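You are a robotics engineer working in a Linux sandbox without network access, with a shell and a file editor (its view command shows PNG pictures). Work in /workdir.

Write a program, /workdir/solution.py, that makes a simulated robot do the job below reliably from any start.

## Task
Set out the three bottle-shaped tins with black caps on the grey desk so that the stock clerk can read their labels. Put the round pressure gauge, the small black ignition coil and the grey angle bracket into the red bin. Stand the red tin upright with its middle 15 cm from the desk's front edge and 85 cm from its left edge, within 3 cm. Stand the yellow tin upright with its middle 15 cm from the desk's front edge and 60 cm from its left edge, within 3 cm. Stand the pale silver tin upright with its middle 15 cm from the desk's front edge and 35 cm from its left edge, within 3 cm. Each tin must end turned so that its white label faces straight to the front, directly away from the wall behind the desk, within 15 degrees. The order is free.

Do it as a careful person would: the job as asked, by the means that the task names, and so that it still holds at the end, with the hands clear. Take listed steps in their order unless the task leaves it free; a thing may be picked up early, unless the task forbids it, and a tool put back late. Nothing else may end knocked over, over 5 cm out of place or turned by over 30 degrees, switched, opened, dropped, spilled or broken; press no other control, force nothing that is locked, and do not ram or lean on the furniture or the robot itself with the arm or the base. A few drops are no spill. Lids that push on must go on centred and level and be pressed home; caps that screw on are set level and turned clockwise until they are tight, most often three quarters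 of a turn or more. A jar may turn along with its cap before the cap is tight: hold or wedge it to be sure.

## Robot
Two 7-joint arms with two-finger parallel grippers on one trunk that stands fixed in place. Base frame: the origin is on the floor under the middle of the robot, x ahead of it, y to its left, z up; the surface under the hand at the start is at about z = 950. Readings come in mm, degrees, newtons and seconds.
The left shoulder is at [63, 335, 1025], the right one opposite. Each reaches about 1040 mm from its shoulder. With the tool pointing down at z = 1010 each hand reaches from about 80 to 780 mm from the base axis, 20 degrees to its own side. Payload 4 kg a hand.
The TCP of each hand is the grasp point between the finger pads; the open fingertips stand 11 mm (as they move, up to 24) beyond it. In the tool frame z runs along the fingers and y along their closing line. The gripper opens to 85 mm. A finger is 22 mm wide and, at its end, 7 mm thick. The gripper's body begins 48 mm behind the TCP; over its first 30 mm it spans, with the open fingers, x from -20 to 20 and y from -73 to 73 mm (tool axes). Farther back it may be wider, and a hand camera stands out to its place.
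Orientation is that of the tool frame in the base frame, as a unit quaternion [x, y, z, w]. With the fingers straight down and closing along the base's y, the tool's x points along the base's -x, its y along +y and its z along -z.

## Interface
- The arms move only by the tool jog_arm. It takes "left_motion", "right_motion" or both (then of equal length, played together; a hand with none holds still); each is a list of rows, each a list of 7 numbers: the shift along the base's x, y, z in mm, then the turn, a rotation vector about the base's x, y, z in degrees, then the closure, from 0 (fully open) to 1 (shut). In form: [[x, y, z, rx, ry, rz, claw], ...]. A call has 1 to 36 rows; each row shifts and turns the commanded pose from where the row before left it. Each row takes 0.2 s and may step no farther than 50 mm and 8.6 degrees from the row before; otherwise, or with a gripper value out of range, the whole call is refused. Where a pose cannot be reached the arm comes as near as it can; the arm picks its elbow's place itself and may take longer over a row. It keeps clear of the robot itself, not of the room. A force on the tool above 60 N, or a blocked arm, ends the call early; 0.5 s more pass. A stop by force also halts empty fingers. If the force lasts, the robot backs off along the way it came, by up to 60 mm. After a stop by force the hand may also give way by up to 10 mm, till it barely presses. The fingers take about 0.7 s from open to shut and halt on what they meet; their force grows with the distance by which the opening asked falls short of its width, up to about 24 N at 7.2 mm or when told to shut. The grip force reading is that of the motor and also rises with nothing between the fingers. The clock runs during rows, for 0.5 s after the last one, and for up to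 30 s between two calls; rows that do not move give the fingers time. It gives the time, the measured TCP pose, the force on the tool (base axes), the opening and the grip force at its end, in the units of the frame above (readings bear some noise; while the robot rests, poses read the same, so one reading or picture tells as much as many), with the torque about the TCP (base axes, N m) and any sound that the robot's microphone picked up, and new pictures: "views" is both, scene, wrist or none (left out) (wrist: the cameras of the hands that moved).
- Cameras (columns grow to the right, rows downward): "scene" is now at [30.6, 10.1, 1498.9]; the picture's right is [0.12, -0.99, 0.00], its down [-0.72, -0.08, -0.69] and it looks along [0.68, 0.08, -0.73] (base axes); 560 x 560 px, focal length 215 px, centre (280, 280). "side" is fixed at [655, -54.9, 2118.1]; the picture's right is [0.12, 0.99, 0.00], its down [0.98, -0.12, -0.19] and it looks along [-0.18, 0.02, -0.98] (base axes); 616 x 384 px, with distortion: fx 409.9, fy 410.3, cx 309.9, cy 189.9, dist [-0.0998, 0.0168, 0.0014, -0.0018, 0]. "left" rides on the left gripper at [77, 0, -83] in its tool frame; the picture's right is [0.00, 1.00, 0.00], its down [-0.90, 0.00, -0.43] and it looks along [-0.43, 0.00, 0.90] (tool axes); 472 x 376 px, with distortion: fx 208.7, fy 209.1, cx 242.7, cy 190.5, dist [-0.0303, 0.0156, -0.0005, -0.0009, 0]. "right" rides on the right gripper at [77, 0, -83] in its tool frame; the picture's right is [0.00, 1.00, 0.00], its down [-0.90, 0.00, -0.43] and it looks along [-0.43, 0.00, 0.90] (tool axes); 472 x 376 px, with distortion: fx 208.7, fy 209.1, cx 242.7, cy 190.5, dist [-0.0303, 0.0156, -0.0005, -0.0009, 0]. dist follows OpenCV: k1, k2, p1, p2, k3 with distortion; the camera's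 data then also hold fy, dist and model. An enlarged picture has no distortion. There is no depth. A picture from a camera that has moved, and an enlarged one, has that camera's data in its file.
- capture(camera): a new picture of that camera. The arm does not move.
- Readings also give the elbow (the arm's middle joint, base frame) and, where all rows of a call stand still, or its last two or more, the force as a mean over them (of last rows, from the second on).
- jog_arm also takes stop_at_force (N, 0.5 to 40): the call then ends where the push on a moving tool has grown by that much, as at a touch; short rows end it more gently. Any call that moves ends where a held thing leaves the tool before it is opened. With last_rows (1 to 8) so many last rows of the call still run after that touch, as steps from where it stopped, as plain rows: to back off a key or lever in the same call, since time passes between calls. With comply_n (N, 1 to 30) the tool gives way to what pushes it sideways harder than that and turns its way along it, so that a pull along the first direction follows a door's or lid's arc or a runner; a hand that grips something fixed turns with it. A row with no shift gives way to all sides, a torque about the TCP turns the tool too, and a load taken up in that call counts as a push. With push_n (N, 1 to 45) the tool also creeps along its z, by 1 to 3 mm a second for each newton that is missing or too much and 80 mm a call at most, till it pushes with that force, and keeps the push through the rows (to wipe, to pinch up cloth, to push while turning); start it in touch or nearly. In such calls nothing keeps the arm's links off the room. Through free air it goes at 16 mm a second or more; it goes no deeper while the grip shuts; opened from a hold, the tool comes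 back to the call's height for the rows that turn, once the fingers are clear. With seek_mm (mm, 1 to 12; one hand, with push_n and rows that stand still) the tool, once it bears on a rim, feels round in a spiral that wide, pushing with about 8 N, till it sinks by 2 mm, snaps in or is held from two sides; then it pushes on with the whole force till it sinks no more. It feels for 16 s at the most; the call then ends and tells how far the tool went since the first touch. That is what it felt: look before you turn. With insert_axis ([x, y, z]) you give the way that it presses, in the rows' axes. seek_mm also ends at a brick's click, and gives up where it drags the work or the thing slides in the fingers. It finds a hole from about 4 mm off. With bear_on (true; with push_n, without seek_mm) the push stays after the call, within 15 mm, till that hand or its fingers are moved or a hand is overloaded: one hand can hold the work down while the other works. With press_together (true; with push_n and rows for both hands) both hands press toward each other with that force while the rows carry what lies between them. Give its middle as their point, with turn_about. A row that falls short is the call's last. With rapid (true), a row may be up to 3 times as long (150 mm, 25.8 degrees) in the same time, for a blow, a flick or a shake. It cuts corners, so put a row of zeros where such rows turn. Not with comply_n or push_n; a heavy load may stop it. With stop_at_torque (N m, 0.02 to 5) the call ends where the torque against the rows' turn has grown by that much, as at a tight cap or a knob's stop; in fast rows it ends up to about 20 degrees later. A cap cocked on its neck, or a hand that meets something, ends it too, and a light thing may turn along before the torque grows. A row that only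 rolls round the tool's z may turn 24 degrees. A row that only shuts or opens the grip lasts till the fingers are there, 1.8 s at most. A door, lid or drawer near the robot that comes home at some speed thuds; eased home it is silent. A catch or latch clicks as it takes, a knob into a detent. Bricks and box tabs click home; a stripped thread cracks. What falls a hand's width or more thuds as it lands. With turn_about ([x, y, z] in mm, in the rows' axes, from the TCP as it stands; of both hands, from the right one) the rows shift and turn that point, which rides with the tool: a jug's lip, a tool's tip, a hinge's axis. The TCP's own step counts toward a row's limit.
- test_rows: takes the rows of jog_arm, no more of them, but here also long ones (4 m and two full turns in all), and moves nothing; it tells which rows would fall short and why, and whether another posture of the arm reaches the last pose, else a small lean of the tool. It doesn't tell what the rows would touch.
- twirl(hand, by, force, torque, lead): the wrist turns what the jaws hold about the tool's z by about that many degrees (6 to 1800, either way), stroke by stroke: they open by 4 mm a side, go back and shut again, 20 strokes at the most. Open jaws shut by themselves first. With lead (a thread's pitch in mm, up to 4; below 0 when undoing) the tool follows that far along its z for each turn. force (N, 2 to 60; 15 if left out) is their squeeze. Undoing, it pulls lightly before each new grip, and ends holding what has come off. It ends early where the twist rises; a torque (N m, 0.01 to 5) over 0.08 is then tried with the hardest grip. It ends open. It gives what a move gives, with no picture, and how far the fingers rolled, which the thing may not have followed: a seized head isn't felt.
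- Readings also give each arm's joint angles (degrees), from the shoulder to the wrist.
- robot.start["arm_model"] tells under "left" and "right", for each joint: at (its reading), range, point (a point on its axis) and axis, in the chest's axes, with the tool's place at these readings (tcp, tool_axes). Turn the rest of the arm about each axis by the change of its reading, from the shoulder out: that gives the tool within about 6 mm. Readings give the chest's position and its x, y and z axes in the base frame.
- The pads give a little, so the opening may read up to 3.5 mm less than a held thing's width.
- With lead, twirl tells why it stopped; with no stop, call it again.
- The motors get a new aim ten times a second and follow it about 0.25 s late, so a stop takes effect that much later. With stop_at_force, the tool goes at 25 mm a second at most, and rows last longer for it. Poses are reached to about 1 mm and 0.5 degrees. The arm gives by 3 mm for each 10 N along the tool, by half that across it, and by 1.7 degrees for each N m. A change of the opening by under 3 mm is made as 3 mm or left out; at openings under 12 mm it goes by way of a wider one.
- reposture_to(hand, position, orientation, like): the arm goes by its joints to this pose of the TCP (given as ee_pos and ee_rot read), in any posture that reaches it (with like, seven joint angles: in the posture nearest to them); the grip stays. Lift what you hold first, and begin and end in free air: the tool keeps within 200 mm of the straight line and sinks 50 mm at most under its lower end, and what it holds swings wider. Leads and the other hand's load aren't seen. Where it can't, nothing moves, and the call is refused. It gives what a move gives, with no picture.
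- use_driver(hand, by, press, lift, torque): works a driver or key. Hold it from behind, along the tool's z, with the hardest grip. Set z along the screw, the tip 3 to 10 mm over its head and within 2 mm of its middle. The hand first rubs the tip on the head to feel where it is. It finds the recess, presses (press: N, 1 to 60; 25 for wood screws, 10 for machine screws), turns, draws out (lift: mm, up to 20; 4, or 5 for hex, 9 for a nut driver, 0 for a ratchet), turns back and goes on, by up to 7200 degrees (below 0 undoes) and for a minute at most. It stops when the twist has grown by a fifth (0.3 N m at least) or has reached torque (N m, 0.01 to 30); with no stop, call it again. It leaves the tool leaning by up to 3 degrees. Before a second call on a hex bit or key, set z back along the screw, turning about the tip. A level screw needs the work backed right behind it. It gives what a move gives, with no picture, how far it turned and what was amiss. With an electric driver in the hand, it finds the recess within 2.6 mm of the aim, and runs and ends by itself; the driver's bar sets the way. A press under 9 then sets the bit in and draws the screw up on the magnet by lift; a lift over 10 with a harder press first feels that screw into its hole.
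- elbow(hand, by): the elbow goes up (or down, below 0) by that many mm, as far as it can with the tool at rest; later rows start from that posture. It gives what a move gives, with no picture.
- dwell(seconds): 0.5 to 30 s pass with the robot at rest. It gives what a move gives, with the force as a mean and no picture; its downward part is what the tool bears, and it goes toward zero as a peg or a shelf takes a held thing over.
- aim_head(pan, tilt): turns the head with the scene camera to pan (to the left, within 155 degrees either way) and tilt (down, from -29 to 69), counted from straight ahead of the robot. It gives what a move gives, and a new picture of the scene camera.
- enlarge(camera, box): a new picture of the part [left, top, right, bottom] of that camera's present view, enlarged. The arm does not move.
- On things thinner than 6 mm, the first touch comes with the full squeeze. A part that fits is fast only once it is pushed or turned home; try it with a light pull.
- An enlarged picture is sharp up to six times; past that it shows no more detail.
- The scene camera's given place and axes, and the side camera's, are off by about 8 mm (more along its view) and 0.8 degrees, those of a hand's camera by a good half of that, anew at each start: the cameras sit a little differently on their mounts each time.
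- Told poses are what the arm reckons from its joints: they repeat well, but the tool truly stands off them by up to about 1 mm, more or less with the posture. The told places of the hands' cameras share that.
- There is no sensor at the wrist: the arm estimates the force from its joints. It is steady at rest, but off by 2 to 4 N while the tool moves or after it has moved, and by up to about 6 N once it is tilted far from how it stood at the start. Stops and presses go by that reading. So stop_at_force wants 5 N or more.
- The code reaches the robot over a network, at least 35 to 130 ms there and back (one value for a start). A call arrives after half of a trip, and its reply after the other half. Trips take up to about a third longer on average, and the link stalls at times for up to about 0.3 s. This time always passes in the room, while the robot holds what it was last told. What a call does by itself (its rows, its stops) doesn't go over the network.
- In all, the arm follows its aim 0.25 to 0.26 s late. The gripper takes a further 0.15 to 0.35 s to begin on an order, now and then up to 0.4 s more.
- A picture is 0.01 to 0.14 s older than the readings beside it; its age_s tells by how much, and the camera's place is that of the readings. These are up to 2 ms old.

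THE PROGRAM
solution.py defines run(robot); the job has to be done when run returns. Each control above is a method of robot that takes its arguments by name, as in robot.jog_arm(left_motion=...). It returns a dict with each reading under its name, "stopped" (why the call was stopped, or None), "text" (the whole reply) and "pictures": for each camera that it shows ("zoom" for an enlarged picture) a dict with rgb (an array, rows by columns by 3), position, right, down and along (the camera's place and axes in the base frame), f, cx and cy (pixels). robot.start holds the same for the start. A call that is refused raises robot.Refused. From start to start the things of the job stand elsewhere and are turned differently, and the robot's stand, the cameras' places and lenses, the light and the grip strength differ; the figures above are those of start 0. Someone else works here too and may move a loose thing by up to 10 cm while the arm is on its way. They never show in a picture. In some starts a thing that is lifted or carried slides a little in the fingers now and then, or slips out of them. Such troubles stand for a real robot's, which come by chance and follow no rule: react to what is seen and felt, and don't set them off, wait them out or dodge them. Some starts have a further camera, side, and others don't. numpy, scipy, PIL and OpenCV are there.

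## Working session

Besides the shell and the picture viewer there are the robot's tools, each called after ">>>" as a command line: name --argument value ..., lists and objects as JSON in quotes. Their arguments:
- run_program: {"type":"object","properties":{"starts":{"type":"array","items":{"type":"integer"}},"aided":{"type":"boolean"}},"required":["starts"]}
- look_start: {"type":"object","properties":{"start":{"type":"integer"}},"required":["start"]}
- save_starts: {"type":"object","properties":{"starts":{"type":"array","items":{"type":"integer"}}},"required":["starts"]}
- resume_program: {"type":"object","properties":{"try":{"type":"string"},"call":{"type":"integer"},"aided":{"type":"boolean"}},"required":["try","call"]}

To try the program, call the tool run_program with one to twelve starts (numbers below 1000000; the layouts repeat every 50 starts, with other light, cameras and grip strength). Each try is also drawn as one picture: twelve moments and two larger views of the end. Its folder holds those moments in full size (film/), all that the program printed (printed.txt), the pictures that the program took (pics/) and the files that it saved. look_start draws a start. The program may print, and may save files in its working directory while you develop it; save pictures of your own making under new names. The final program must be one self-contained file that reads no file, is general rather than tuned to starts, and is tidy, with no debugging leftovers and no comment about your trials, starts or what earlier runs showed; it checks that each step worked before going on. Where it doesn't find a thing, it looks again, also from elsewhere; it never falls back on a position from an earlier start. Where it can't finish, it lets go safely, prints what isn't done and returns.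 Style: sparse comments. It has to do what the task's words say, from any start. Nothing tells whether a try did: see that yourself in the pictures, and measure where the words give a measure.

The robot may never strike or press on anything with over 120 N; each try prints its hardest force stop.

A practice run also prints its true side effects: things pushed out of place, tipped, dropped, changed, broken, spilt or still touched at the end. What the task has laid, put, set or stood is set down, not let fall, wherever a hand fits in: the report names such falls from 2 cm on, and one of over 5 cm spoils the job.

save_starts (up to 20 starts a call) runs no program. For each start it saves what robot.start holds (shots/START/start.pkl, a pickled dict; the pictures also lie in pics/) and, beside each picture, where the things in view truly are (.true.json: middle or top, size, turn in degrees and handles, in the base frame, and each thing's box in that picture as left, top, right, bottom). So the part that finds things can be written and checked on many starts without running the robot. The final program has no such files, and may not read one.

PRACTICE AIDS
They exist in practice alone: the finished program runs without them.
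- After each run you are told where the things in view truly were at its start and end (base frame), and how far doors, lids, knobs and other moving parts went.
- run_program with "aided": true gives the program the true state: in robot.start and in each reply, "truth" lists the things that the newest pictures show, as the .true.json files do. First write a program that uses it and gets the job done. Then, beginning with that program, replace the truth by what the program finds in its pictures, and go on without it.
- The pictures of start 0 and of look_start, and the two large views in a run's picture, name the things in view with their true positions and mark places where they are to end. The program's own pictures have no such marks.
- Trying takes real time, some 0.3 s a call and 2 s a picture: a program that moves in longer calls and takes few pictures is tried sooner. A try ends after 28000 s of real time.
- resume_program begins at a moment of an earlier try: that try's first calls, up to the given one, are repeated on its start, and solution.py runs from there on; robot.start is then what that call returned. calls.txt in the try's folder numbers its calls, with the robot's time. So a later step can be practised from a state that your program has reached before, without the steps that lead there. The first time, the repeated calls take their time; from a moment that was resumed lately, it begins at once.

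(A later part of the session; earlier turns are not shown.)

```bash
cd /workdir; cat src/b_vision.py; cat dev.sh build.sh sum.sh
```

```text
# ---------------------------------------------------------------- pictures

def corrected(eye, axes, error):
    """A camera's place and axes with its mounting error (shift, turn) taken out."""
    return eye + axes @ error[:3], axes @ Rotation.from_rotvec(np.radians(error[3:])).as_matrix()


def onto_plane(eye, points, z):
    return eye + (points - eye) * (z - eye[2]) / (points[..., 2:] - eye[2])


def fill(image, outline, value):
    hull = cv2.convexHull(np.round(np.clip(outline, -3e4, 3e4) * 16).astype(np.int32))
    cv2.fillConvexPoly(image, hull, float(value), shift=4)


def grid(xs, ys, z):
    return np.stack(np.broadcast_arrays(xs[None, :], ys[:, None], z), -1)


class View:
    def __init__(self, camera, picture, error, cover=()):
        self.camera, self.picture, self.cover = camera, picture, cover
        self.told = (np.asarray(picture["position"], float),
                     np.array([picture[key] for key in ("right", "down", "along")], float).T)
        self.rgb = np.asarray(picture["rgb"], np.float32)
        self.eye, self.axes = corrected(*self.told, error)
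        covered = np.zeros(self.rgb.shape[:2], np.float32)
        for piece in cover:
            fill(covered, self.project(piece, lens=False), 1)
        self.seen = 1 - cv2.dilate(covered, np.ones((9, 9)))

    def recalibrated(self, errors):
        return View(self.camera, self.picture, errors[self.camera], self.cover)

    def retraced(self, view, point):
        """Where a point lies at its height that the same picture, calibrated as view, showed there."""
        return onto_plane(self.eye, self.eye + self.axes @ view.axes.T @ (point - view.eye), point[2])

    def project(self, points, lens=True):
        p = self.picture
        inside = (points - self.eye) @ self.axes
        x, y = (inside[..., i] / np.maximum(inside[..., 2], 1) for i in (0, 1))
        if lens and p.get("dist") is not None:
            k1, k2, p1, p2, k3 = p["dist"]
            r = np.minimum(x * x + y * y, 4)
            gain = 1 + r * (k1 + r * (k2 + r * k3))
            x, y = (x * gain + 2 * p1 * x * y + p2 * (r + 2 * x * x),
                    y * gain + 2 * p2 * x * y + p1 * (r + 2 * y * y))
        return np.stack([p["cx"] + p["f"] * x, p["cy"] + p.get("fy", p["f"]) * y], -1)

    def sample(self, image, points):
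        """The image's values at a 2D array of points, and where these are in sight."""
        where = np.clip(self.project(points), -9, 9999).astype(np.float32)
        values, seen = (cv2.remap(layer, where, None, cv2.INTER_LINEAR) for layer in (image, self.seen))
        return values, (seen > 0.99).astype(np.float32)

    def pixel_size(self, point):
        return np.linalg.norm(point - self.eye) / self.picture["f"]


def slide(image, template):
    return cv2.matchTemplate(image, template, cv2.TM_CCORR)


def likeness(image, seen, shade, weight):
    """Normalised correlation over the pixels in sight, lowered where few of them are."""
    shade = weight * (shade - (shade * weight).sum() / weight.sum())
    image = image - image.mean()
    count = slide(seen, weight) + 1e-3
    total, square = slide(image * seen, weight), slide(image ** 2 * seen, weight)
    shade_total, shade_square = slide(seen, shade), slide(seen, shade ** 2)
    image_spread = np.maximum(square - total ** 2 / count, 0) + count * 0.015 ** 2
    shade_spread = np.maximum(shade_square - shade_total ** 2 / count, 1e-3)
    shared = slide(image * seen, shade) - total * shade_total / count
    in_sight = np.minimum(shade_spread / ((shade ** 2).sum() + 1e-3), count / weight.sum())
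    return shared / np.sqrt(image_spread * shade_spread) * np.minimum(in_sight / 0.8, 1) ** 0.7


def slopes(image, blur):
    smooth = cv2.GaussianBlur(image, (0, 0), blur)
    return np.dstack([cv2.Sobel(smooth, cv2.CV_32F, 1 - i, i, scale=blur / 8) for i in (0, 1)])


def edge_likeness(edges, seen, drawn, known):
    """How much of the drawn outline has an edge of the same direction in the picture."""
    drawn = drawn * known[..., None]
    strength = np.linalg.norm(drawn, axis=-1)
    return slide(edges, drawn) / np.maximum(slide(seen, strength), 0.8 * strength.sum() + 1e-3)


def match(view, kind, pose, radius, yaws, grain, peaks=1):
    """Slides the thing's drawn look over a plan of the picture; gives the best scores and poses."""
    z = pose[2] + kind.plane
    anchor = np.array([pose[0], pose[1], z])

    def flat(points, yaw):
        return onto_plane(view.eye, placed(points, np.r_[pose[:3], yaw]), z)[:, :2]

    spread = np.vstack([flat(np.vstack(kind.body), yaw) for yaw in yaws])
    low, high = spread.min(0) - kind.margin, spread.max(0) + kind.margin
    if (high - low).max() > 700 or view.eye[2] < z + 60:
        return []
    size = np.ceil((high - low) / grain).astype(int) + 1
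    steps = int(np.ceil(radius / grain))
    xs, ys = (low[i] + grain * np.arange(-steps, size[i] + steps) for i in (0, 1))
    blur = max(0.4, 0.45 * grain / view.pixel_size(anchor))
    rgb, seen = view.sample(cv2.GaussianBlur(view.rgb, (0, 0), blur), grid(xs, ys, z))
    if seen.sum() < 0.1 * size.prod():
        return []
    images = [feature(rgb).astype(np.float32) for feature, _ in kind.layers]
    soft = (kind.grain / grain) ** 0.5
    edges = [slopes(image, soft) for image in images]
    edges = [e * (seen / np.sqrt((e ** 2).sum(-1) + 0.01 ** 2))[..., None] for e in edges]
    border = cv2.getStructuringElement(cv2.MORPH_ELLIPSE, (2 * round(kind.margin / grain) + 1,) * 2)
    maps = []
    for yaw in yaws:
        scores = 0
        for image, edge, (_, pieces) in zip(images, edges, kind.layers):
            shade, body, free = np.zeros((3, size[1], size[0]), np.float32)
            for piece, value in pieces:
                outline = (flat(piece, yaw) - low) / grain
                fill(shade, outline, value or 0)
                fill(free, outline, value is None)
                fill(body, outline, 1)
            weight = cv2.dilate(body, border) * (1 - free)
            known = (cv2.GaussianBlur(free, (0, 0), soft) < 0.05).astype(np.float32)
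            scores += likeness(image, seen, shade, weight) + edge_likeness(edge, seen, slopes(shade, soft), known)
        maps.append(scores / (2 * len(images)))
    best, turn, found = np.max(maps, 0), np.argmax(maps, 0), []
    for _ in range(peaks):
        _, score, _, cell = cv2.minMaxLoc(best)
        found.append((score, np.r_[pose[:2] + (np.array(cell) - steps) * grain, pose[2], yaws[turn[cell[::-1]]]]))
        cv2.circle(best, cell, round(30 / grain), 0, -1)
    return found


def settle(view, kind, pose):
    """Sharpens a rough pose."""
    turning = len(kind.yaws) > 1
    for radius, step, grain in ((4, 4, 0.6), (2, 1.5, 0.35), (1, 0.7, 0.35)):
        yaws = pose[3] + step * np.arange(-2, 3) if turning else kind.yaws
        score, pose = (match(view, kind, pose, radius * kind.grain, yaws, grain * kind.grain) or [(0.0, pose)])[0]
    return score, pose


def search(views, kind, centres, radius, slack=0.0):
    """The likely poses within radius of any of the centres, the best first, each with its view."""
    rough = [(*peak, view) for view in views for centre in centres
             for peak in match(view, kind, np.r_[centre[:3], 0], radius, kind.yaws, kind.grain, 3)]
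    rough = sorted((r for r in rough if r[0] > 0.3), key=lambda r: -r[0])[:6]
    if rough and np.ptp(kind.yaws) > 180:
        _, pose, view = rough[0]
        half_turned = pose[3] + np.arange(168, 193, 6)
        rough += [(*peak, view) for peak in match(view, kind, pose, 18, half_turned, kind.grain)]
    found = []
    for score, pose, view in sorted(((*settle(v, kind, p), v) for _, p, v in rough), key=lambda r: -r[0]):
        if score > kind.least - slack and all(apart(pose, other) > 40 for other, _ in found):
            found.append((pose, view))
    return found


def mounting_errors(sightings):
    """Fits each camera's mounting error so that its sightings (view, name, point) of a thing agree."""
    cameras, names = list(MOUNT_SPREAD), sorted({name for _, name, _ in sightings})
    spread = np.concatenate([MOUNT_SPREAD[camera] for camera in cameras])
    rays = [(point - view.eye) @ view.axes for view, _, point in sightings]

    def misfit(x):
        errors = dict(zip(cameras, (x[:len(spread)] * spread).reshape(-1, 6)))
        places = dict(zip(names, x[len(spread):].reshape(-1, 2)))
        terms = [x[:len(spread)]]
        for (view, name, point), ray in zip(sightings, rays):
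            eye, axes = corrected(*view.told, errors[view.camera])
            seen_at = onto_plane(eye, eye + axes @ ray, point[2])[:2]
            terms.append((seen_at - places[name]) / (0.3 + 0.003 * np.linalg.norm(ray)))
        return np.concatenate(terms)

    guess = [np.median([point[:2] for _, n, point in sightings if n == name], 0) for name in names]
    x = np.r_[np.zeros(len(spread)), np.ravel(guess)]
    for loss in ("soft_l1", "cauchy"):
        x = least_squares(misfit, x, loss=loss, f_scale=2.5).x
    return dict(zip(cameras, (x[:len(spread)] * spread).reshape(-1, 6)))


def straight_edge(views, angles, across, along):
    """The straight edge at desk height on which the views agree best: (strength, angle, offset)."""
    best = 0.0, 0.0, 0.0
    smooth = [cv2.GaussianBlur(np.log(view.rgb + 10), (0, 0), 0.8) for view in views]
    for angle in angles:
        points = grid(across, along, DESK) @ about_z(angle).T
        votes = count = 0
        for view, image in zip(views, smooth):
            colour, seen = view.sample(image, points)
            step = np.linalg.norm(colour[:, 4:] - colour[:, :-4], axis=-1)
            seen = seen[:, 4:] * seen[:, :-4]
            votes, count = votes + (seen * step ** 2 / (step ** 2 + 0.2 ** 2)).sum(0), count + seen.sum(0)
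        strength = np.convolve(votes / (count + len(along) / 2), np.array([1, 2, 3, 2, 1]) / 9, "same")
        best = max(best, (strength.max(), angle, across[2 + strength.argmax()]))
    return best


def desk_corner(views, near):
    """The pose of the desk's front left corner, with x toward the wall; near is a point on the desk."""
    strength, yaw, front = straight_edge(views, np.arange(-12, 12.1, 0.75),
                                         np.arange(100, near[0] - 100, 2.0), np.arange(-700, 800, 10.0))
    if strength < 0.25:
        return None
    strength, yaw, front = straight_edge(views, yaw + np.arange(-0.8, 0.81, 0.1),
                                         front + np.arange(-20, 20, 1.5), np.arange(-700, 800, 5.0))
    strength, _, left = straight_edge(views, [yaw + 90], near[1] + np.arange(150, 900, 2.0),
                                      -front - np.arange(10, 220, 4.0))
    if strength < 0.4:
        return None
    return np.r_[about_z(yaw) @ (front, left, DESK), yaw]


def label_direction(view, pose):
    """Which way a tin's label faces, from its line of print; None where no print shows."""
    toward = bearing(view.eye - pose[:3])
    angles = np.arange(-70, 70.1, 0.5)
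    heights = np.arange(50, 88.0)
    rim = pose[:2] + TIN_RADIUS * heading(toward + angles)
    points = np.dstack(np.broadcast_arrays(*rim.T, pose[2] + heights[:, None]))
    grey, seen = view.sample(view.rgb[..., 0] + view.rgb[..., 1], points)
    closed = cv2.morphologyEx(cv2.GaussianBlur(grey, (0, 0), 1), cv2.MORPH_CLOSE, np.ones((19, 1)))
    ink = ((1 - grey / (closed + 1)) * seen)[np.abs(heights - PRINT_HEIGHT) < 6].mean(0)
    inked = np.clip(cv2.dilate(cv2.blur(ink[None], (5, 1)), np.ones((1, 9)))[0] / 0.08, 0, 1) - 0.5
    centres = np.arange(-100, 100.1, 0.5)
    fit = (np.abs(angles - centres[:, None]) <= PRINT_HALF_ANGLE + 3) @ inked
    return toward + centres[fit.argmax()] if fit.max() > 12 else None


def fresh_edges(before, after, points):
    """Plan of the sharp edges that only the later view shows, as unit vectors at twice their angle."""
    (old, was_seen), (new, seen) = (view.sample(np.log(view.rgb + 40), points) for view in (before, after))
    old, soft, new = slopes(old, 1.0), slopes(new, 2.5), slopes(new, 1.0)
    thin = cv2.Canny(*(np.int16(part * 8000) for part in np.dsplit(new, 2)), 110, 220, L2gradient=True) > 0
    old, soft, new = (((slope[..., :3] + 1j * slope[..., 3:]) ** 2).sum(-1) for slope in (old, soft, new))
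    fresh = thin & (abs(new) > np.maximum(2 * cv2.dilate(abs(old), np.ones((3, 3))), 0.3 * abs(soft)))
    fresh = fresh * cv2.erode(seen * was_seen, np.ones((7, 7)))
    field = cv2.blur(fresh[..., None] * heading(np.angle(new, deg=True)), (3, 3))
    return field / np.maximum(np.linalg.norm(field, axis=-1, keepdims=True), 0.1)


def new_outline(before, after, centre, grain=1.5):
    """Points in space on the edges of what has come to lie near centre between two sets of like views."""
    xs, ys = (centre[i] + np.arange(-300, 300, grain) for i in (0, 1))
    fields = [fresh_edges(*pair, grid(xs, ys, DESK)) for pair in zip(before, after)]
    layers = []
    for z in DESK + np.arange(0, 104, 2.0):
        total = 0
        for view, field in zip(after, fields):
            scale = (view.eye[2] - DESK) / (view.eye[2] - z)
            warp = np.c_[scale * np.eye(2), (1 - scale) * (view.eye[:2] - (xs[0], ys[0])) / grain]
            total += cv2.warpAffine(field, warp, (len(xs), len(ys)), flags=cv2.WARP_INVERSE_MAP | cv2.INTER_LINEAR)
        votes = np.linalg.norm(total, axis=-1)
        layers.append(np.c_[grid(xs, ys, z)[votes > 3.3], votes[votes > 3.3]])
    points, votes, wins = np.vstack(layers)[:, :3], np.vstack(layers)[:, 3], 0
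    for view in after:
        ray = np.unique(np.round(view.project(points) / 2) @ (1, 10000), return_inverse=True)[1]
        best = np.zeros(len(votes))
        np.maximum.at(best, ray, votes)
        wins += votes > best[ray] - 0.3
    return points[(wins >= 4) & (points[:, 2] > DESK + 11)]


def largest_cluster(points):
    """The largest group of the points that is no wider than a part; None if there is none."""
    points = points[KDTree(points).query_ball_point(points, 6, return_length=True) > 5]
    if len(points) < 50:
        return None
    plan = KDTree(points[:, :2])
    middle = points[plan.query_ball_point(points[:, :2], 45, return_length=True).argmax()]
    for radius in (80, 60):
        cluster = points[apart(points, middle) < radius]
        middle = cluster.mean(0)
    return cluster


def edge_field(view, points):
    """Plan of a view's edges as complex numbers: at twice their angle, of length 1 where they are sharp."""
    shades, seen = view.sample(np.log(view.rgb + 30), points)
    slope = slopes(shades, 1.0)
    field = ((slope[..., :3] + 1j * slope[..., 3:]) ** 2).sum(-1)
    return field / (abs(field) + 0.05 ** 2) * cv2.erode(seen, np.ones((7, 7)))
#!/bin/bash
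cd /workdir; ./build.sh; cat prog.py src/z_dev.py > solution.py; python -m pyflakes prog.py 2>/dev/null; python -c "import solution"
#!/bin/bash
cd /workdir; cat src/[a-y]_*.py > ${1:-prog.py}
#!/bin/bash
for d in $(ls -d /workdir/runs/$1_start* | sort -V); do echo "== ${d##*start}: $(grep -E '^(the|no |All|Not|Trace|calls|.*Error)' $d/printed.txt | uniq -c | sed 's/^ *1 //; s/^ *//' | cut -c1-110 | tr '\n' '|')"; done
```

```bash
cd /workdir; ./dev.sh; tail -5 solution.py; cp -r src src_v18; awk 'length>120' prog.py | wc -l; wc -l prog.py
```

```text
    t0=_time.process_time()
    try: _run(_Robot(robot))
    except Exception: print(_tb.format_exc())
    _pickle.dump(_S['views'],open('views.pkl','wb'))
    print('calls',_S['n'],'time',_S['t'],'cpu %.0f'%(_time.process_time()-t0)); print(' '*3000)
0
1166 prog.py
```

>>> run_program --starts '[73,74,75,76,77,78,79,100,101,102,103,104]' --aided true

```text
start 73: the program ran to its end; ended at 449 s after 219 calls; force stops 0; side effects: none; picture: runs/019_start73/film.png
truly, at the start (base frame, mm): pressure gauge middle [435.0, -311.0, 963.0], turned -128.0 degrees; parts bin middle [620.0, -334.0, 980.0], turned 0.0 degrees; ignition coil middle [392.0, -107.0, 966.0], turned -162.0 degrees; engine bracket middle [346.0, 211.0, 965.0], turned 137.0 degrees; empty petrol tin middle [593.0, -90.0, 1036.0], turned -148.0 degrees; grey desk top [650.0, -110.0, 950.0], turned -90.0 degrees; empty oil tin middle [548.0, 89.0, 1036.0], turned 156.0 degrees; sample tin middle [602.0, 294.0, 1036.0], turned -145.0 degrees; empty oil tin cap middle [548.0, 89.0, 1116.0], turned 156.0 degrees; empty petrol tin cap middle [593.0, -90.0, 1116.0], turned -148.0 degrees; sample tin cap middle [602.0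, 294.0, 1116.0], turned -145.0 degrees; end cover middle [472.0, -487.0, 962.0], turned -114.0 degrees
truly, at the end (base frame, mm): pressure gauge middle [627.0, -326.0, 967.0], turned 121.0 degrees; parts bin middle [620.0, -334.0, 980.0], turned 0.0 degrees; ignition coil middle [623.0, -245.0, 970.0], turned 90.0 degrees; engine bracket middle [599.0, -424.0, 969.0], turned 0.0 degrees; empty petrol tin middle [451.0, -158.0, 1036.0], turned -87.0 degrees; grey desk top [650.0, -110.0, 950.0], turned -90.0 degrees; empty oil tin middle [450.0, 95.0, 1036.0], turned -92.0 degrees; sample tin middle [453.0, 344.0, 1036.0], turned -87.0 degrees; sample tin cap middle [453.0, 344.0, 1116.0], turned -87.0 degrees; end cover middle [472.0, -487.0, 962.0], turned -114.0 degrees; seal box middle [401.0, -648.0, 980.0], turned -71.0 degrees; empty petrol tin cap middle [451.0, -158.0, 1116.0], turned -87.0 degrees; empty oil tin cap middle [450.0, 95.0, 1116.0], turned -92.0 degrees; pliers middle [607.0, -681.0, 958.0], turned -91.0 degrees; rucksack middle [753.0, 544.0, 1169.0], turned -80.0 degrees

start 74: the program ran to its end; ended at 483 s after 240 calls; force stops 0; side effects: none; picture: runs/019_start74/film.png
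truly, at the start (base frame, mm): pressure gauge middle [317.0, -76.0, 963.0], turned -146.0 degrees; parts bin middle [570.0, -338.0, 980.0], turned 0.0 degrees; ignition coil middle [342.0, -344.0, 966.0], turned -52.0 degrees; engine bracket middle [367.0, 104.0, 965.0], turned 71.0 degrees; empty petrol tin middle [553.0, -110.0, 1036.0], turned -121.0 degrees; grey desk top [600.0, -110.0, 950.0], turned -90.0 degrees; empty oil tin middle [520.0, 42.0, 1036.0], turned -147.0 degrees; sample tin middle [566.0, 189.0, 1036.0], turned -16.0 degrees; empty oil tin cap middle [520.0, 42.0, 1116.0], turned -147.0 degrees; empty petrol tin cap middle [553.0, -110.0, 1116.0], turned -121.0 degrees; sample tin cap middle [566.0, 189.0, 1116.0], turned -16.0 degrees; end cover middle [422.0, -491.0, 962.0], turned -114.0 degrees; silencer middle [785.0, -188.0, 977.0], turned -83.0 degrees; pump body middle [758.0, 207.0, 1035.0], turned -97.0 degrees; seal box middle [771.0, -390.0, 980.0], turned -93.0 degrees; seal box middle [763.0, -17.0, 980.0], turned -104.0 degrees
truly, at the end (base frame, mm): pressure gauge middle [560.0, -333.0, 967.0], turned -123.0 degrees; parts bin middle [570.0, -338.0, 980.0], turned 0.0 degrees; ignition coil middle [572.0, -250.0, 970.0], turned -90.0 degrees; engine bracket middle [548.0, -431.0, 969.0], turned 0.0 degrees; empty petrol tin middle [400.0, -160.0, 1036.0], turned -85.0 degrees; grey desk top [600.0, -110.0, 950.0], turned -90.0 degrees; empty oil tin middle [402.0, 91.0, 1036.0], turned -88.0 degrees; sample tin middle [402.0, 341.0, 1036.0], turned -90.0 degrees; sample tin cap middle [402.0, 341.0, 1116.0], turned -90.0 degrees; end cover middle [422.0, -491.0, 962.0], turned -114.0 degrees; seal box middle [351.0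, -653.0, 980.0], turned -71.0 degrees; empty petrol tin cap middle [400.0, -160.0, 1116.0], turned -85.0 degrees; pliers middle [557.0, -685.0, 958.0], turned -91.0 degrees; empty oil tin cap middle [402.0, 91.0, 1116.0], turned -88.0 degrees; rucksack middle [703.0, 540.0, 1169.0], turned -80.0 degrees

start 75: the program ran to its end; ended at 505 s after 264 calls; force stops 0; side effects: none; picture: runs/019_start75/film.png
truly, at the start (base frame, mm): pressure gauge middle [396.0, -124.0, 963.0], turned -168.0 degrees; parts bin middle [737.0, -330.0, 980.0], turned 0.0 degrees; ignition coil middle [465.0, -349.0, 966.0], turned -29.0 degrees; engine bracket middle [535.0, 4.0, 965.0], turned -10.0 degrees; empty petrol tin middle [718.0, -21.0, 1036.0], turned 26.0 degrees; grey desk top [700.0, -60.0, 950.0], turned -90.0 degrees; empty oil tin middle [714.0, 154.0, 1036.0], turned 112.0 degrees; sample tin middle [697.0, 310.0, 1036.0], turned -150.0 degrees; empty oil tin cap middle [714.0, 154.0, 1116.0], turned 112.0 degrees; sample tin cap middle [697.0, 310.0, 1116.0], turned -150.0 degrees; empty petrol tin cap middle [718.0, -21.0, 1116.0], turned 26.0 degrees; end cover middle [589.0, -483.0, 962.0], turned -114.0 degrees
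truly, at the end (base frame, mm): pressure gauge middle [723.0, -316.0, 967.0], turned -119.0 degrees; parts bin middle [737.0, -330.0, 980.0], turned 0.0 degrees; ignition coil middle [738.0, -233.0, 970.0], turned 89.0 degrees; engine bracket middle [728.0, -417.0, 969.0], turned 0.0 degrees; empty petrol tin middle [499.0, -101.0, 1036.0], turned -88.0 degrees; grey desk top [700.0, -60.0, 950.0], turned -90.0 degrees; empty oil tin middle [499.0, 147.0, 1036.0], turned -94.0 degrees; sample tin middle [504.0, 394.0, 1036.0], turned -92.0 degrees; sample tin cap middle [504.0, 394.0, 1116.0], turned -92.0 degrees; seal box middle [517.0, -645.0, 980.0], turned -71.0 degrees; end cover middle [589.0, -483.0, 962.0], turned -114.0 degrees; empty oil tin cap middle [499.0, 147.0, 1116.0], turned -94.0 degrees; empty petrol tin cap middle [499.0, -101.0, 1116.0], turned -88.0 degrees

start 76: the program ran to its end; ended at 463 s after 240 calls; force stops 0; side effects: none; picture: runs/019_start76/film.png
truly, at the start (base frame, mm): pressure gauge middle [394.0, -167.0, 963.0], turned -77.0 degrees; parts bin middle [620.0, -350.0, 980.0], turned 0.0 degrees; ignition coil middle [467.0, -349.0, 966.0], turned 132.0 degrees; engine bracket middle [381.0, -30.0, 965.0], turned 140.0 degrees; empty petrol tin middle [645.0, -80.0, 1036.0], turned 53.0 degrees; grey desk top [650.0, -110.0, 950.0], turned -90.0 degrees; empty oil tin middle [590.0, 91.0, 1036.0], turned -109.0 degrees; sample tin middle [610.0, 255.0, 1036.0], turned 19.0 degrees; empty oil tin cap middle [590.0, 91.0, 1116.0], turned -109.0 degrees; sample tin cap middle [610.0, 255.0, 1116.0], turned 19.0 degrees; end cover middle [472.0, -503.0, 962.0], turned -114.0 degrees;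 empty petrol tin cap middle [645.0, -80.0, 1116.0], turned 53.0 degrees; seal box middle [401.0, -665.0, 980.0], turned -71.0 degrees
truly, at the end (base frame, mm): pressure gauge middle [628.0, -339.0, 967.0], turned 121.0 degrees; parts bin middle [620.0, -350.0, 980.0], turned 0.0 degrees; ignition coil middle [622.0, -261.0, 970.0], turned 91.0 degrees; engine bracket middle [634.0, -440.0, 969.0], turned 151.0 degrees; empty petrol tin middle [450.0, -155.0, 1036.0], turned -90.0 degrees; grey desk top [650.0, -110.0, 950.0], turned -90.0 degrees; empty oil tin middle [452.0, 96.0, 1036.0], turned -87.0 degrees; sample tin middle [454.0, 343.0, 1036.0], turned -92.0 degrees; sample tin cap middle [454.0, 343.0, 1116.0], turned -92.0 degrees; end cover middle [472.0, -503.0, 962.0], turned -114.0 degrees; seal box middle [401.0, -665.0, 980.0], turned -71.0 degrees; empty petrol tin cap middle [450.0, -155.0, 1116.0], turned -90.0 degrees; empty oil tin cap middle [452.0, 96.0, 1116.0], turned -87.0 degrees; pliers middle [607.0, -697.0, 958.0], turned -91.0 degrees; rucksack middle [753.0, 528.0, 1169.0], turned -80.0 degrees

start 77: the program ran to its end; ended at 462 s after 240 calls; force stops 0; side effects: none; picture: runs/019_start77/film.png
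truly, at the start (base frame, mm): pressure gauge middle [433.0, -179.0, 963.0], turned -119.0 degrees; parts bin middle [620.0, -348.0, 980.0], turned 0.0 degrees; ignition coil middle [455.0, -387.0, 966.0], turned 179.0 degrees; engine bracket middle [349.0, 16.0, 965.0], turned 104.0 degrees; empty petrol tin middle [603.0, -122.0, 1036.0], turned -115.0 degrees; empty oil tin middle [616.0, 48.0, 1036.0], turned 124.0 degrees; sample tin middle [630.0, 285.0, 1036.0], turned 8.0 degrees; empty oil tin cap middle [616.0, 48.0, 1116.0], turned 124.0 degrees; empty petrol tin cap middle [603.0, -122.0, 1116.0], turned -115.0 degrees; sample tin cap middle [630.0, 285.0, 1116.0], turned 8.0 degrees; end cover middle [472.0, -501.0, 962.0], turned -114.0 degrees; seal box middle [401.0, -663.0, 980.0], turned -71.0 degrees
truly, at the end (base frame, mm): pressure gauge middle [634.0, -347.0, 967.0], turned 122.0 degrees; parts bin middle [620.0, -348.0, 980.0], turned 0.0 degrees; ignition coil middle [623.0, -258.0, 970.0], turned 89.0 degrees; engine bracket middle [601.0, -436.0, 969.0], turned 0.0 degrees; empty petrol tin middle [449.0, -154.0, 1036.0], turned -87.0 degrees; grey desk top [650.0, -110.0, 950.0], turned -90.0 degrees; empty oil tin middle [451.0, 97.0, 1036.0], turned -91.0 degrees; sample tin middle [451.0, 348.0, 1036.0], turned -92.0 degrees; sample tin cap middle [451.0, 348.0, 1116.0], turned -92.0 degrees; end cover middle [472.0, -501.0, 962.0], turned -114.0 degrees; seal box middle [401.0, -663.0, 980.0], turned -71.0 degrees; empty petrol tin cap middle [449.0, -154.0, 1116.0], turned -87.0 degrees; empty oil tin cap middle [451.0, 97.0, 1116.0], turned -91.0 degrees; pliers middle [607.0, -695.0, 958.0], turned -91.0 degrees; rucksack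 middle [753.0, 530.0, 1169.0], turned -80.0 degrees

start 78: the program ran to its end; ended at 461 s after 228 calls; force stops 0; side effects: none; picture: runs/019_start78/film.png
truly, at the start (base frame, mm): pressure gauge middle [341.0, 4.0, 963.0], turned 64.0 degrees; parts bin middle [620.0, -346.0, 980.0], turned 0.0 degrees; ignition coil middle [467.0, -222.0, 966.0], turned 180.0 degrees; engine bracket middle [465.0, -106.0, 965.0], turned 132.0 degrees; empty petrol tin middle [616.0, -113.0, 1036.0], turned -138.0 degrees; empty oil tin middle [587.0, 93.0, 1036.0], turned 142.0 degrees; sample tin middle [581.0, 258.0, 1036.0], turned -144.0 degrees; empty oil tin cap middle [587.0, 93.0, 1116.0], turned 142.0 degrees; sample tin cap middle [581.0, 258.0, 1116.0], turned -144.0 degrees; empty petrol tin cap middle [616.0, -113.0, 1116.0], turned -138.0 degrees; end cover middle [472.0, -499.0, 962.0], turned -114.0 degrees
truly, at the end (base frame, mm): pressure gauge middle [613.0, -352.0, 967.0], turned -61.0 degrees; parts bin middle [620.0, -346.0, 980.0], turned 0.0 degrees; ignition coil middle [622.0, -252.0, 970.0], turned 90.0 degrees; engine bracket middle [601.0, -435.0, 969.0], turned 1.0 degrees; empty petrol tin middle [450.0, -154.0, 1036.0], turned -89.0 degrees; grey desk top [650.0, -110.0, 950.0], turned -90.0 degrees; empty oil tin middle [452.0, 98.0, 1036.0], turned -90.0 degrees; sample tin middle [455.0, 348.0, 1036.0], turned -88.0 degrees; sample tin cap middle [455.0, 348.0, 1116.0], turned -88.0 degrees; end cover middle [472.0, -499.0, 962.0], turned -114.0 degrees; seal box middle [401.0, -661.0, 980.0], turned -71.0 degrees; empty petrol tin cap middle [450.0, -154.0, 1116.0], turned -89.0 degrees; empty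 oil tin cap middle [452.0, 98.0, 1116.0], turned -90.0 degrees; pliers middle [607.0, -693.0, 958.0], turned -91.0 degrees; rucksack middle [753.0, 532.0, 1169.0], turned -80.0 degrees

start 79: the program ran to its end; ended at 496 s after 257 calls; force stops 0; side effects: none; picture: runs/019_start79/film.png
truly, at the start (base frame, mm): pressure gauge middle [480.0, 39.0, 963.0], turned -127.0 degrees; parts bin middle [661.0, -285.0, 980.0], turned 88.0 degrees; ignition coil middle [359.0, -354.0, 966.0], turned 28.0 degrees; engine bracket middle [362.0, 9.0, 965.0], turned 90.0 degrees; empty petrol tin middle [694.0, -68.0, 1036.0], turned 137.0 degrees; grey desk top [650.0, -60.0, 950.0], turned -90.0 degrees; empty oil tin middle [645.0, 123.0, 1036.0], turned -165.0 degrees; sample tin middle [632.0, 289.0, 1036.0], turned -38.0 degrees; empty oil tin cap middle [645.0, 123.0, 1116.0], turned -165.0 degrees; sample tin cap middle [632.0, 289.0, 1116.0], turned -38.0 degrees; empty petrol tin cap middle [694.0, -68.0, 1116.0], turned 137.0 degrees; end cover middle [523.0, -483.0, 962.0], turned -114.0 degrees
truly, at the end (base frame, mm): pressure gauge middle [649.0, -277.0, 967.0], turned -149.0 degrees; parts bin middle [661.0, -285.0, 980.0], turned 88.0 degrees; ignition coil middle [747.0, -288.0, 970.0], turned 149.0 degrees; engine bracket middle [565.0, -303.0, 969.0], turned 88.0 degrees; empty petrol tin middle [448.0, -103.0, 1036.0], turned -85.0 degrees; grey desk top [650.0, -60.0, 950.0], turned -90.0 degrees; empty oil tin middle [450.0, 145.0, 1036.0], turned -93.0 degrees; sample tin middle [453.0, 396.0, 1036.0], turned -91.0 degrees; sample tin cap middle [453.0, 396.0, 1116.0], turned -91.0 degrees; seal box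 middle [451.0, -645.0, 980.0], turned -71.0 degrees; end cover middle [523.0, -483.0, 962.0], turned -114.0 degrees; empty oil tin cap middle [450.0, 145.0, 1116.0], turned -93.0 degrees; empty petrol tin cap middle [448.0, -103.0, 1116.0], turned -85.0 degrees; pliers middle [658.0, -677.0, 958.0], turned -91.0 degrees

start 100: the program ran to its end; ended at 493 s after 254 calls; force stops 0; side effects: none; picture: runs/019_start100/film.png
truly, at the start (base frame, mm): pressure gauge middle [397.0, -253.0, 963.0], turned 125.0 degrees; parts bin middle [682.0, -380.0, 980.0], turned 0.0 degrees; ignition coil middle [400.0, -396.0, 966.0], turned -12.0 degrees; engine bracket middle [362.0, -71.0, 965.0], turned 180.0 degrees; empty petrol tin middle [648.0, -108.0, 1036.0], turned 85.0 degrees; empty oil tin middle [637.0, 71.0, 1036.0], turned 8.0 degrees; sample tin middle [641.0, 243.0, 1036.0], turned 123.0 degrees; empty oil tin cap middle [637.0, 71.0, 1116.0], turned 8.0 degrees; sample tin cap middle [641.0, 243.0, 1116.0], turned 123.0 degrees; empty petrol tin cap middle [648.0, -108.0, 1116.0], turned 85.0 degrees; end cover middle [534.0, -533.0, 962.0], turned -114.0 degrees
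truly, at the end (base frame, mm): pressure gauge middle [695.0, -372.0, 967.0], turned 120.0 degrees; parts bin middle [682.0, -380.0, 980.0], turned 0.0 degrees; ignition coil middle [682.0, -290.0, 970.0], turned -90.0 degrees; engine bracket middle [693.0, -471.0, 969.0], turned 150.0 degrees; empty petrol tin middle [450.0, -67.0, 1036.0], turned -88.0 degrees; empty oil tin middle [451.0, 182.0, 1036.0], turned -93.0 degrees; sample tin middle [450.0, 433.0, 1036.0], turned -88.0 degrees; sample tin cap middle [450.0, 433.0, 1116.0], turned -88.0 degrees; empty oil tin cap middle [451.0, 182.0, 1116.0], turned -93.0 degrees; end cover middle [534.0, -533.0, 962.0], turned -114.0 degrees; seal box middle [462.0, -695.0, 980.0], turned -71.0 degrees; empty petrol tin cap middle [450.0, -67.0, 1116.0], turned -88.0 degrees

start 101: the program ran to its end; ended at 603 s after 339 calls; force stops 0; side effects: none; picture: runs/019_start101/film.png
truly, at the start (base frame, mm): pressure gauge middle [326.0, -157.0, 963.0], turned -169.0 degrees; parts bin middle [643.0, -380.0, 980.0], turned 0.0 degrees; ignition coil middle [294.0, -403.0, 966.0], turned 34.0 degrees; engine bracket middle [415.0, 53.0, 965.0], turned -13.0 degrees; empty petrol tin middle [616.0, -140.0, 1036.0], turned -10.0 degrees; grey desk top [600.0, -110.0, 950.0], turned -90.0 degrees; empty oil tin middle [592.0, 35.0, 1036.0], turned 56.0 degrees; sample tin middle [635.0, 225.0, 1036.0], turned 84.0 degrees; empty oil tin cap middle [592.0, 35.0, 1116.0], turned 56.0 degrees; empty petrol tin cap middle [616.0, -140.0, 1116.0], turned -10.0 degrees; sample tin cap middle [635.0, 225.0, 1116.0], turned 84.0 degrees; end cover middle [496.0, -533.0, 962.0], turned -114.0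 degrees
truly, at the end (base frame, mm): pressure gauge middle [633.0, -372.0, 967.0], turned -120.0 degrees; parts bin middle [643.0, -380.0, 980.0], turned 0.0 degrees; ignition coil middle [647.0, -289.0, 970.0], turned -90.0 degrees; engine bracket middle [636.0, -470.0, 969.0], turned 30.0 degrees; empty petrol tin middle [404.0, -159.0, 1036.0], turned -94.0 degrees; grey desk top [600.0, -110.0, 950.0], turned -90.0 degrees; empty oil tin middle [402.0, 97.0, 1036.0], turned -88.0 degrees; sample tin middle [403.0, 346.0, 1036.0], turned -88.0 degrees; sample tin cap middle [403.0, 346.0, 1116.0], turned -88.0 degrees; end cover middle [496.0, -533.0, 962.0], turned -114.0 degrees; seal box middle [424.0, -695.0, 980.0], turned -71.0 degrees; empty petrol tin cap middle [404.0, -159.0, 1116.0], turned -94.0 degrees; empty oil tin cap middle [402.0, 97.0, 1116.0], turned -88.0 degrees

start 102: the program ran to its end; ended at 395 s after 200 calls; force stops 0; side effects: none; picture: runs/019_start102/film.png
truly, at the start (base frame, mm): pressure gauge middle [392.0, -245.0, 963.0], turned 98.0 degrees; parts bin middle [574.0, -330.0, 980.0], turned 0.0 degrees; ignition coil middle [334.0, -352.0, 966.0], turned -159.0 degrees; engine bracket middle [388.0, -91.0, 965.0], turned -136.0 degrees; empty petrol tin middle [556.0, -89.0, 1036.0], turned 135.0 degrees; grey desk top [650.0, -60.0, 950.0], turned -90.0 degrees; empty oil tin middle [536.0, 99.0, 1036.0], turned -151.0 degrees; sample tin middle [505.0, 302.0, 1036.0], turned -46.0 degrees; empty oil tin cap middle [536.0, 99.0, 1116.0], turned -151.0 degrees; empty petrol tin cap middle [556.0, -89.0, 1116.0], turned 135.0 degrees; sample tin cap middle [505.0, 302.0, 1116.0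], turned -46.0 degrees; end cover middle [426.0, -483.0, 962.0], turned -114.0 degrees; seal box middle [766.0, -9.0, 980.0], turned -104.0 degrees; pump body middle [761.0, 215.0, 1035.0], turned -97.0 degrees
truly, at the end (base frame, mm): pressure gauge middle [589.0, -338.0, 967.0], turned 62.0 degrees; parts bin middle [574.0, -330.0, 980.0], turned 0.0 degrees; ignition coil middle [576.0, -245.0, 970.0], turned 90.0 degrees; engine bracket middle [588.0, -423.0, 969.0], turned 150.0 degrees; empty petrol tin middle [451.0, -105.0, 1036.0], turned -93.0 degrees; grey desk top [650.0, -60.0, 950.0], turned -90.0 degrees; empty oil tin middle [453.0, 144.0, 1036.0], turned -89.0 degrees; sample tin middle [454.0, 394.0, 1036.0], turned -91.0 degrees; sample tin cap middle [454.0, 394.0, 1116.0], turned -91.0 degrees; end cover middle [426.0, -483.0, 962.0], turned -114.0 degrees; seal box middle [354.0, -645.0, 980.0], turned -71.0 degrees; empty oil tin cap middle [453.0, 144.0, 1116.0], turned -89.0 degrees; pliers middle [561.0, -677.0, 958.0], turned -91.0 degrees; empty petrol tin cap middle [451.0, -105.0, 1116.0], turned -93.0 degrees; rucksack middle [707.0, 548.0, 1169.0], turned -80.0 degrees

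start 103: the program ran to its end; ended at 460 s after 243 calls; force stops 0; side effects: none; picture: runs/019_start103/film.png
truly, at the start (base frame, mm): pressure gauge middle [358.0, -439.0, 963.0], turned 13.0 degrees; parts bin middle [662.0, -380.0, 980.0], turned 0.0 degrees; ignition coil middle [388.0, -278.0, 966.0], turned -86.0 degrees; engine bracket middle [436.0, 21.0, 965.0], turned 79.0 degrees; empty petrol tin middle [639.0, -77.0, 1036.0], turned 109.0 degrees; grey desk top [650.0, -110.0, 950.0], turned -90.0 degrees; empty oil tin middle [594.0, 78.0, 1036.0], turned -96.0 degrees; sample tin middle [596.0, 214.0, 1036.0], turned 81.0 degrees; empty oil tin cap middle [594.0, 78.0, 1116.0], turned -96.0 degrees; sample tin cap middle [596.0, 214.0, 1116.0], turned 81.0 degrees; empty petrol tin cap middle [639.0, -77.0, 1116.0], turned 109.0 degrees; end cover middle [514.0, -533.0, 962.0], turned -114.0 degrees; pump body middle [850.0, 165.0, 1035.0], turned -97.0 degrees; seal box middle [855.0, -59.0, 980.0], turned -104.0 degrees
truly, at the end (base frame, mm): pressure gauge middle [650.0, -380.0, 967.0], turned -60.0 degrees; parts bin middle [662.0, -380.0, 980.0], turned 0.0 degrees; ignition coil middle [665.0, -284.0, 970.0], turned -90.0 degrees; engine bracket middle [641.0, -463.0, 969.0], turned 0.0 degrees; empty petrol tin middle [449.0, -156.0, 1036.0], turned -85.0 degrees; grey desk top [650.0, -110.0, 950.0], turned -90.0 degrees; empty oil tin middle [451.0, 97.0, 1036.0], turned -88.0 degrees; sample tin middle [451.0, 348.0, 1036.0], turned -87.0 degrees; sample tin cap middle [451.0, 348.0, 1116.0], turned -87.0 degrees; end cover middle [514.0, -533.0, 962.0], turned -114.0 degrees; seal box middle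 [443.0, -695.0, 980.0], turned -71.0 degrees; empty petrol tin cap middle [449.0, -156.0, 1116.0], turned -85.0 degrees; empty oil tin cap middle [451.0, 97.0, 1116.0], turned -88.0 degrees

start 104: the program ran to its end; ended at 398 s after 191 calls; force stops 0; side effects: none; picture: runs/019_start104/film.png
truly, at the start (base frame, mm): pressure gauge middle [336.0, -233.0, 963.0], turned -155.0 degrees; parts bin middle [546.0, -330.0, 980.0], turned 0.0 degrees; ignition coil middle [280.0, -344.0, 966.0], turned 147.0 degrees; engine bracket middle [369.0, 197.0, 965.0], turned -28.0 degrees; empty petrol tin middle [516.0, -77.0, 1036.0], turned -132.0 degrees; grey desk top [600.0, -60.0, 950.0], turned -90.0 degrees; empty oil tin middle [549.0, 94.0, 1036.0], turned -90.0 degrees; sample tin middle [543.0, 217.0, 1036.0], turned 113.0 degrees; empty oil tin cap middle [549.0, 94.0, 1116.0], turned -90.0 degrees; empty petrol tin cap middle [516.0, -77.0, 1116.0], turned -132.0 degrees; sample tin cap middle [543.0, 217.0, 1116.0], turned 113.0 degrees; end cover middle [398.0, -483.0, 962.0], turned -114.0 degrees; pump body middle [734.0, 215.0, 1035.0], turned -97.0 degrees; seal box middle [747.0, -382.0, 980.0], turned -93.0 degrees; silencer middle [761.0, -180.0, 977.0], turned -83.0 degrees; seal box middle [739.0, -9.0, 980.0], turned -104.0 degrees
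truly, at the end (base frame, mm): pressure gauge middle [560.0, -319.0, 967.0], turned 120.0 degrees; parts bin middle [546.0, -330.0, 980.0], turned 0.0 degrees; ignition coil middle [549.0, -239.0, 970.0], turned 90.0 degrees; engine bracket middle [561.0, -420.0, 969.0], turned 150.0 degrees; empty petrol tin middle [401.0, -105.0, 1036.0], turned -89.0 degrees; grey desk top [600.0, -60.0, 950.0], turned -90.0 degrees; empty oil tin middle [402.0, 149.0, 1036.0], turned -90.0 degrees; sample tin middle [403.0, 397.0, 1036.0], turned -90.0 degrees; sample tin cap middle [403.0, 397.0, 1116.0], turned -90.0 degrees; end cover middle [398.0, -483.0, 962.0], turned -114.0 degrees; seal box middle [327.0, -645.0, 980.0], turned -71.0 degrees; empty oil tin cap middle [402.0, 149.0, 1116.0], turned -90.0 degrees; pliers middle [533.0, -677.0, 958.0], turned -91.0 degrees; rucksack middle [679.0, 548.0, 1169.0], turned -80.0 degrees; empty petrol tin cap middle [401.0, -105.0, 1116.0], turned -89.0 degrees
```

```bash
cd /workdir; ./sum.sh 019; grep -h SUNK runs/019_start*/printed.txt | awk '{print $2,$3,$5,$7,$9,$11}' | column -c 200; cat start0/pics/000_scene.true.json 2>/dev/null | head -c 600; ls shots | head -50 | tr '\n' ' '
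```

```text
== 73: All done.|calls 219 time 448.9 cpu 88|
== 74: 2 the gauge slipped out of the fingers|the coil slipped out of the fingers|All done.|calls 240 time 482.2 cpu 99|
== 75: 2 the gauge lies elsewhere now|All done.|calls 264 time 504.4 cpu 75|
== 76: All done.|calls 240 time 462.4 cpu 73|
== 77: All done.|calls 240 time 461.8 cpu 74|
== 78: All done.|calls 228 time 460.6 cpu 77|
== 79: All done.|calls 257 time 495.5 cpu 70|
== 100: All done.|calls 254 time 492.2 cpu 88|
== 101: 2 the gauge lies elsewhere now|the bracket slipped out of the fingers|the red tin slipped out of the fingers|2 the yellow tin slipped out of the fingers|All done.|calls 339 time 602.7 cpu 82|
== 102: All done.|calls 200 time 394.3 cpu 76|
== 103: All done.|calls 243 time 460.0 cpu 73|
== 104: All done.|calls 191 time 397.4 cpu 86|
0 1 10 11 12 13 14 15 16 17 18 19 2 20 21 22 23 24 25 26 27 28 29 3 4 5 6 7 8 9 bash: column: command not found
```

```bash
cd /workdir; grep -v '^ *$' runs/019_start100/printed.txt | head -30 | cut -c1-200; ls runs | grep -E 'start(0|50|100)$'; grep -h -i corner runs/*_start0/printed.txt runs/*_start50/printed.txt runs/*_start100/printed.txt | cut -c1-200
```

```text
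   #1 t3 left 12rows [ 299.6  103.8 1199.6] op 85.1 j [ 36   3  -8  75   0 102 136]   
   #2 t6 right 12rows [ 300.6 -266.9 1200.3] op 85.1 j [109 -28  51  87  22 110 127]   
   #3 repose left [ 329.8  469.7 1199.8] [ -1  -2  26  80   1 102   0] 
   #4 repose right [ 330.1 -470.5 1199.4] [-15  -1  12  79   0 102   1] 
   #9 t54 left 6rows [ 447.9  416.2 1199.9] op 85.1 j [ 6 -7 16 90  3 72 -2]   
   #11 t60 left 23rows [ 536.7   96.5 1220.2] op 85.1 j [ 24  32  -6  31   4 111 114]   
   #13 t64 left 17rows [ 537.    96.6 1220.5] op 85.1 j [ 31  31  14  32  -8 111   4]   
   #15 t68 left 17rows [ 536.9   97.  1220.3] op 85.1 j [  35   32   30   32  -19  113 -107]   
   #16 repose left [ 537.1   97.1 1220.1] [  27   32    5   31   -3  112 -113] 
   #18 t73 left 12rows [ 329.2  469.7 1199.6] op 85.1 j [-13  -1  15  79   0 102   1]   
   #19 t76 right 12rows [ 537.6 -192.5 1220.2] op 85.1 j [  18   28    4   38   -2  112 -113]   
   #21 t80 right 17rows [ 537.7 -192.3 1220.3] op 85.1 j [ 10  29 -15  36   8 112  -3]   
   #23 t85 right 17rows [ 537.  -192.1 1220.4] op 85.1 j [  3  30 -34  37  19 113 106]   
   #24 repose right [ 536.9 -193.  1220.3] [ 19  28   8  38  -4 112 118] 
SURVEY corner [299.5 783.2 950.   -0. ] {'scene': [-0.6, 3.7, 7.5, -0.4, -0.3, 1.0], 'left': [-2.7, -1.2, 4.0, 0.1, 0.4, -0.2], 'right': [-2.1, -1.9, -2.7, -0.6, 0.2, -0.0]}
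   red tin [ 645.5 -109.4  950.     0. ] ERR [-2.5 -1.4  0.   0. ]
   yellow tin [634.4  70.  950.    0. ] ERR [-2.6 -1.   0.   0. ]
   silver tin [640.6 242.2 950.    0. ] ERR [-0.4 -0.8  0.   0. ]
   bin [ 681.9 -380.8  950.    90.8] ERR [-0.1 -0.8  0.   0.8]
   gauge [ 385.4 -260.6  950.    34. ] ERR [ 0.3  0.7  0.  -1. ]
   coil [ 399.5 -396.8  950.   349.4] ERR [-0.5 -0.8  0.   1.4]
   bracket [361.7 -71.8 950.  180.7] ERR [-0.3 -0.8  0.   0.7]
   #26 t106 right 19rows [ 653.  -380.8 1199.5] op 85.1 j [  3  37  30  28 -22 106   7]   
   #27 repose right [ 651.8 -380.8 1200.4] [ -2  36  11  28  -8 105   3] 
spot#28 bin right True [0.83, 0.83] [ 680.9 -379.8  950.    90. ] ERR [-1.1  0.2  0.   0. ]
   #30 t113 right 22rows [ 600.5 -297.3 1220.5] op 85.1 j [  12   34   29   28  -19  114 -136]   
   #32 t116 right 12rows [ 647.5 -306.4 1220. ] op 85.1 j [  8  34  19  29 -13 104 -67]   
   #34 t119 right 12rows [ 671.  -265.6 1220.2] op 85.1 j [ 8 34  8 29 -6 99  2]   
   #36 t123 right 12rows [ 639.8 -231.  1220.8] op 85.1 j [  9  34  -3  28   2 104  72]   
   #38 t126 right 12rows [ 595.9 -249.7 1219.7] op 85.1 j [  4  34 -14  28   9 112 142]   
005_start0
007_start0
008_start0
016_start50
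019_start100
SURVEY corner [302.7 696.7 950.   -0.1] {'scene': [-0.4, -2.7, 21.0, 0.5, 0.6, -0.6], 'left': [5.8, 0.9, 3.0, -0.7, 0.0, 0.1], 'right': [-1.7, -1.9, -7.0, -0.5, -0.1, -0.1]}
SURVEY corner [303.9 696.3 950.   -0.2] {'scene': [-3.9, -4.6, -21.0, -0.0, -0.1, -0.5], 'left': [-1.4, 0.0, 5.3, -0.5, -0.3, 0.1], 'right': [-3.2, 1.2, 9.4, 0.0, -0.1, 0.2]}
SURVEY corner [299.5 783.2 950.   -0. ] {'scene': [-0.6, 3.7, 7.5, -0.4, -0.3, 1.0], 'left': [-2.7, -1.2, 4.0, 0.1, 0.4, -0.2], 'right': [-2.1, -1.9, -2.7, -0.6, 0.2, -0.0]}
```

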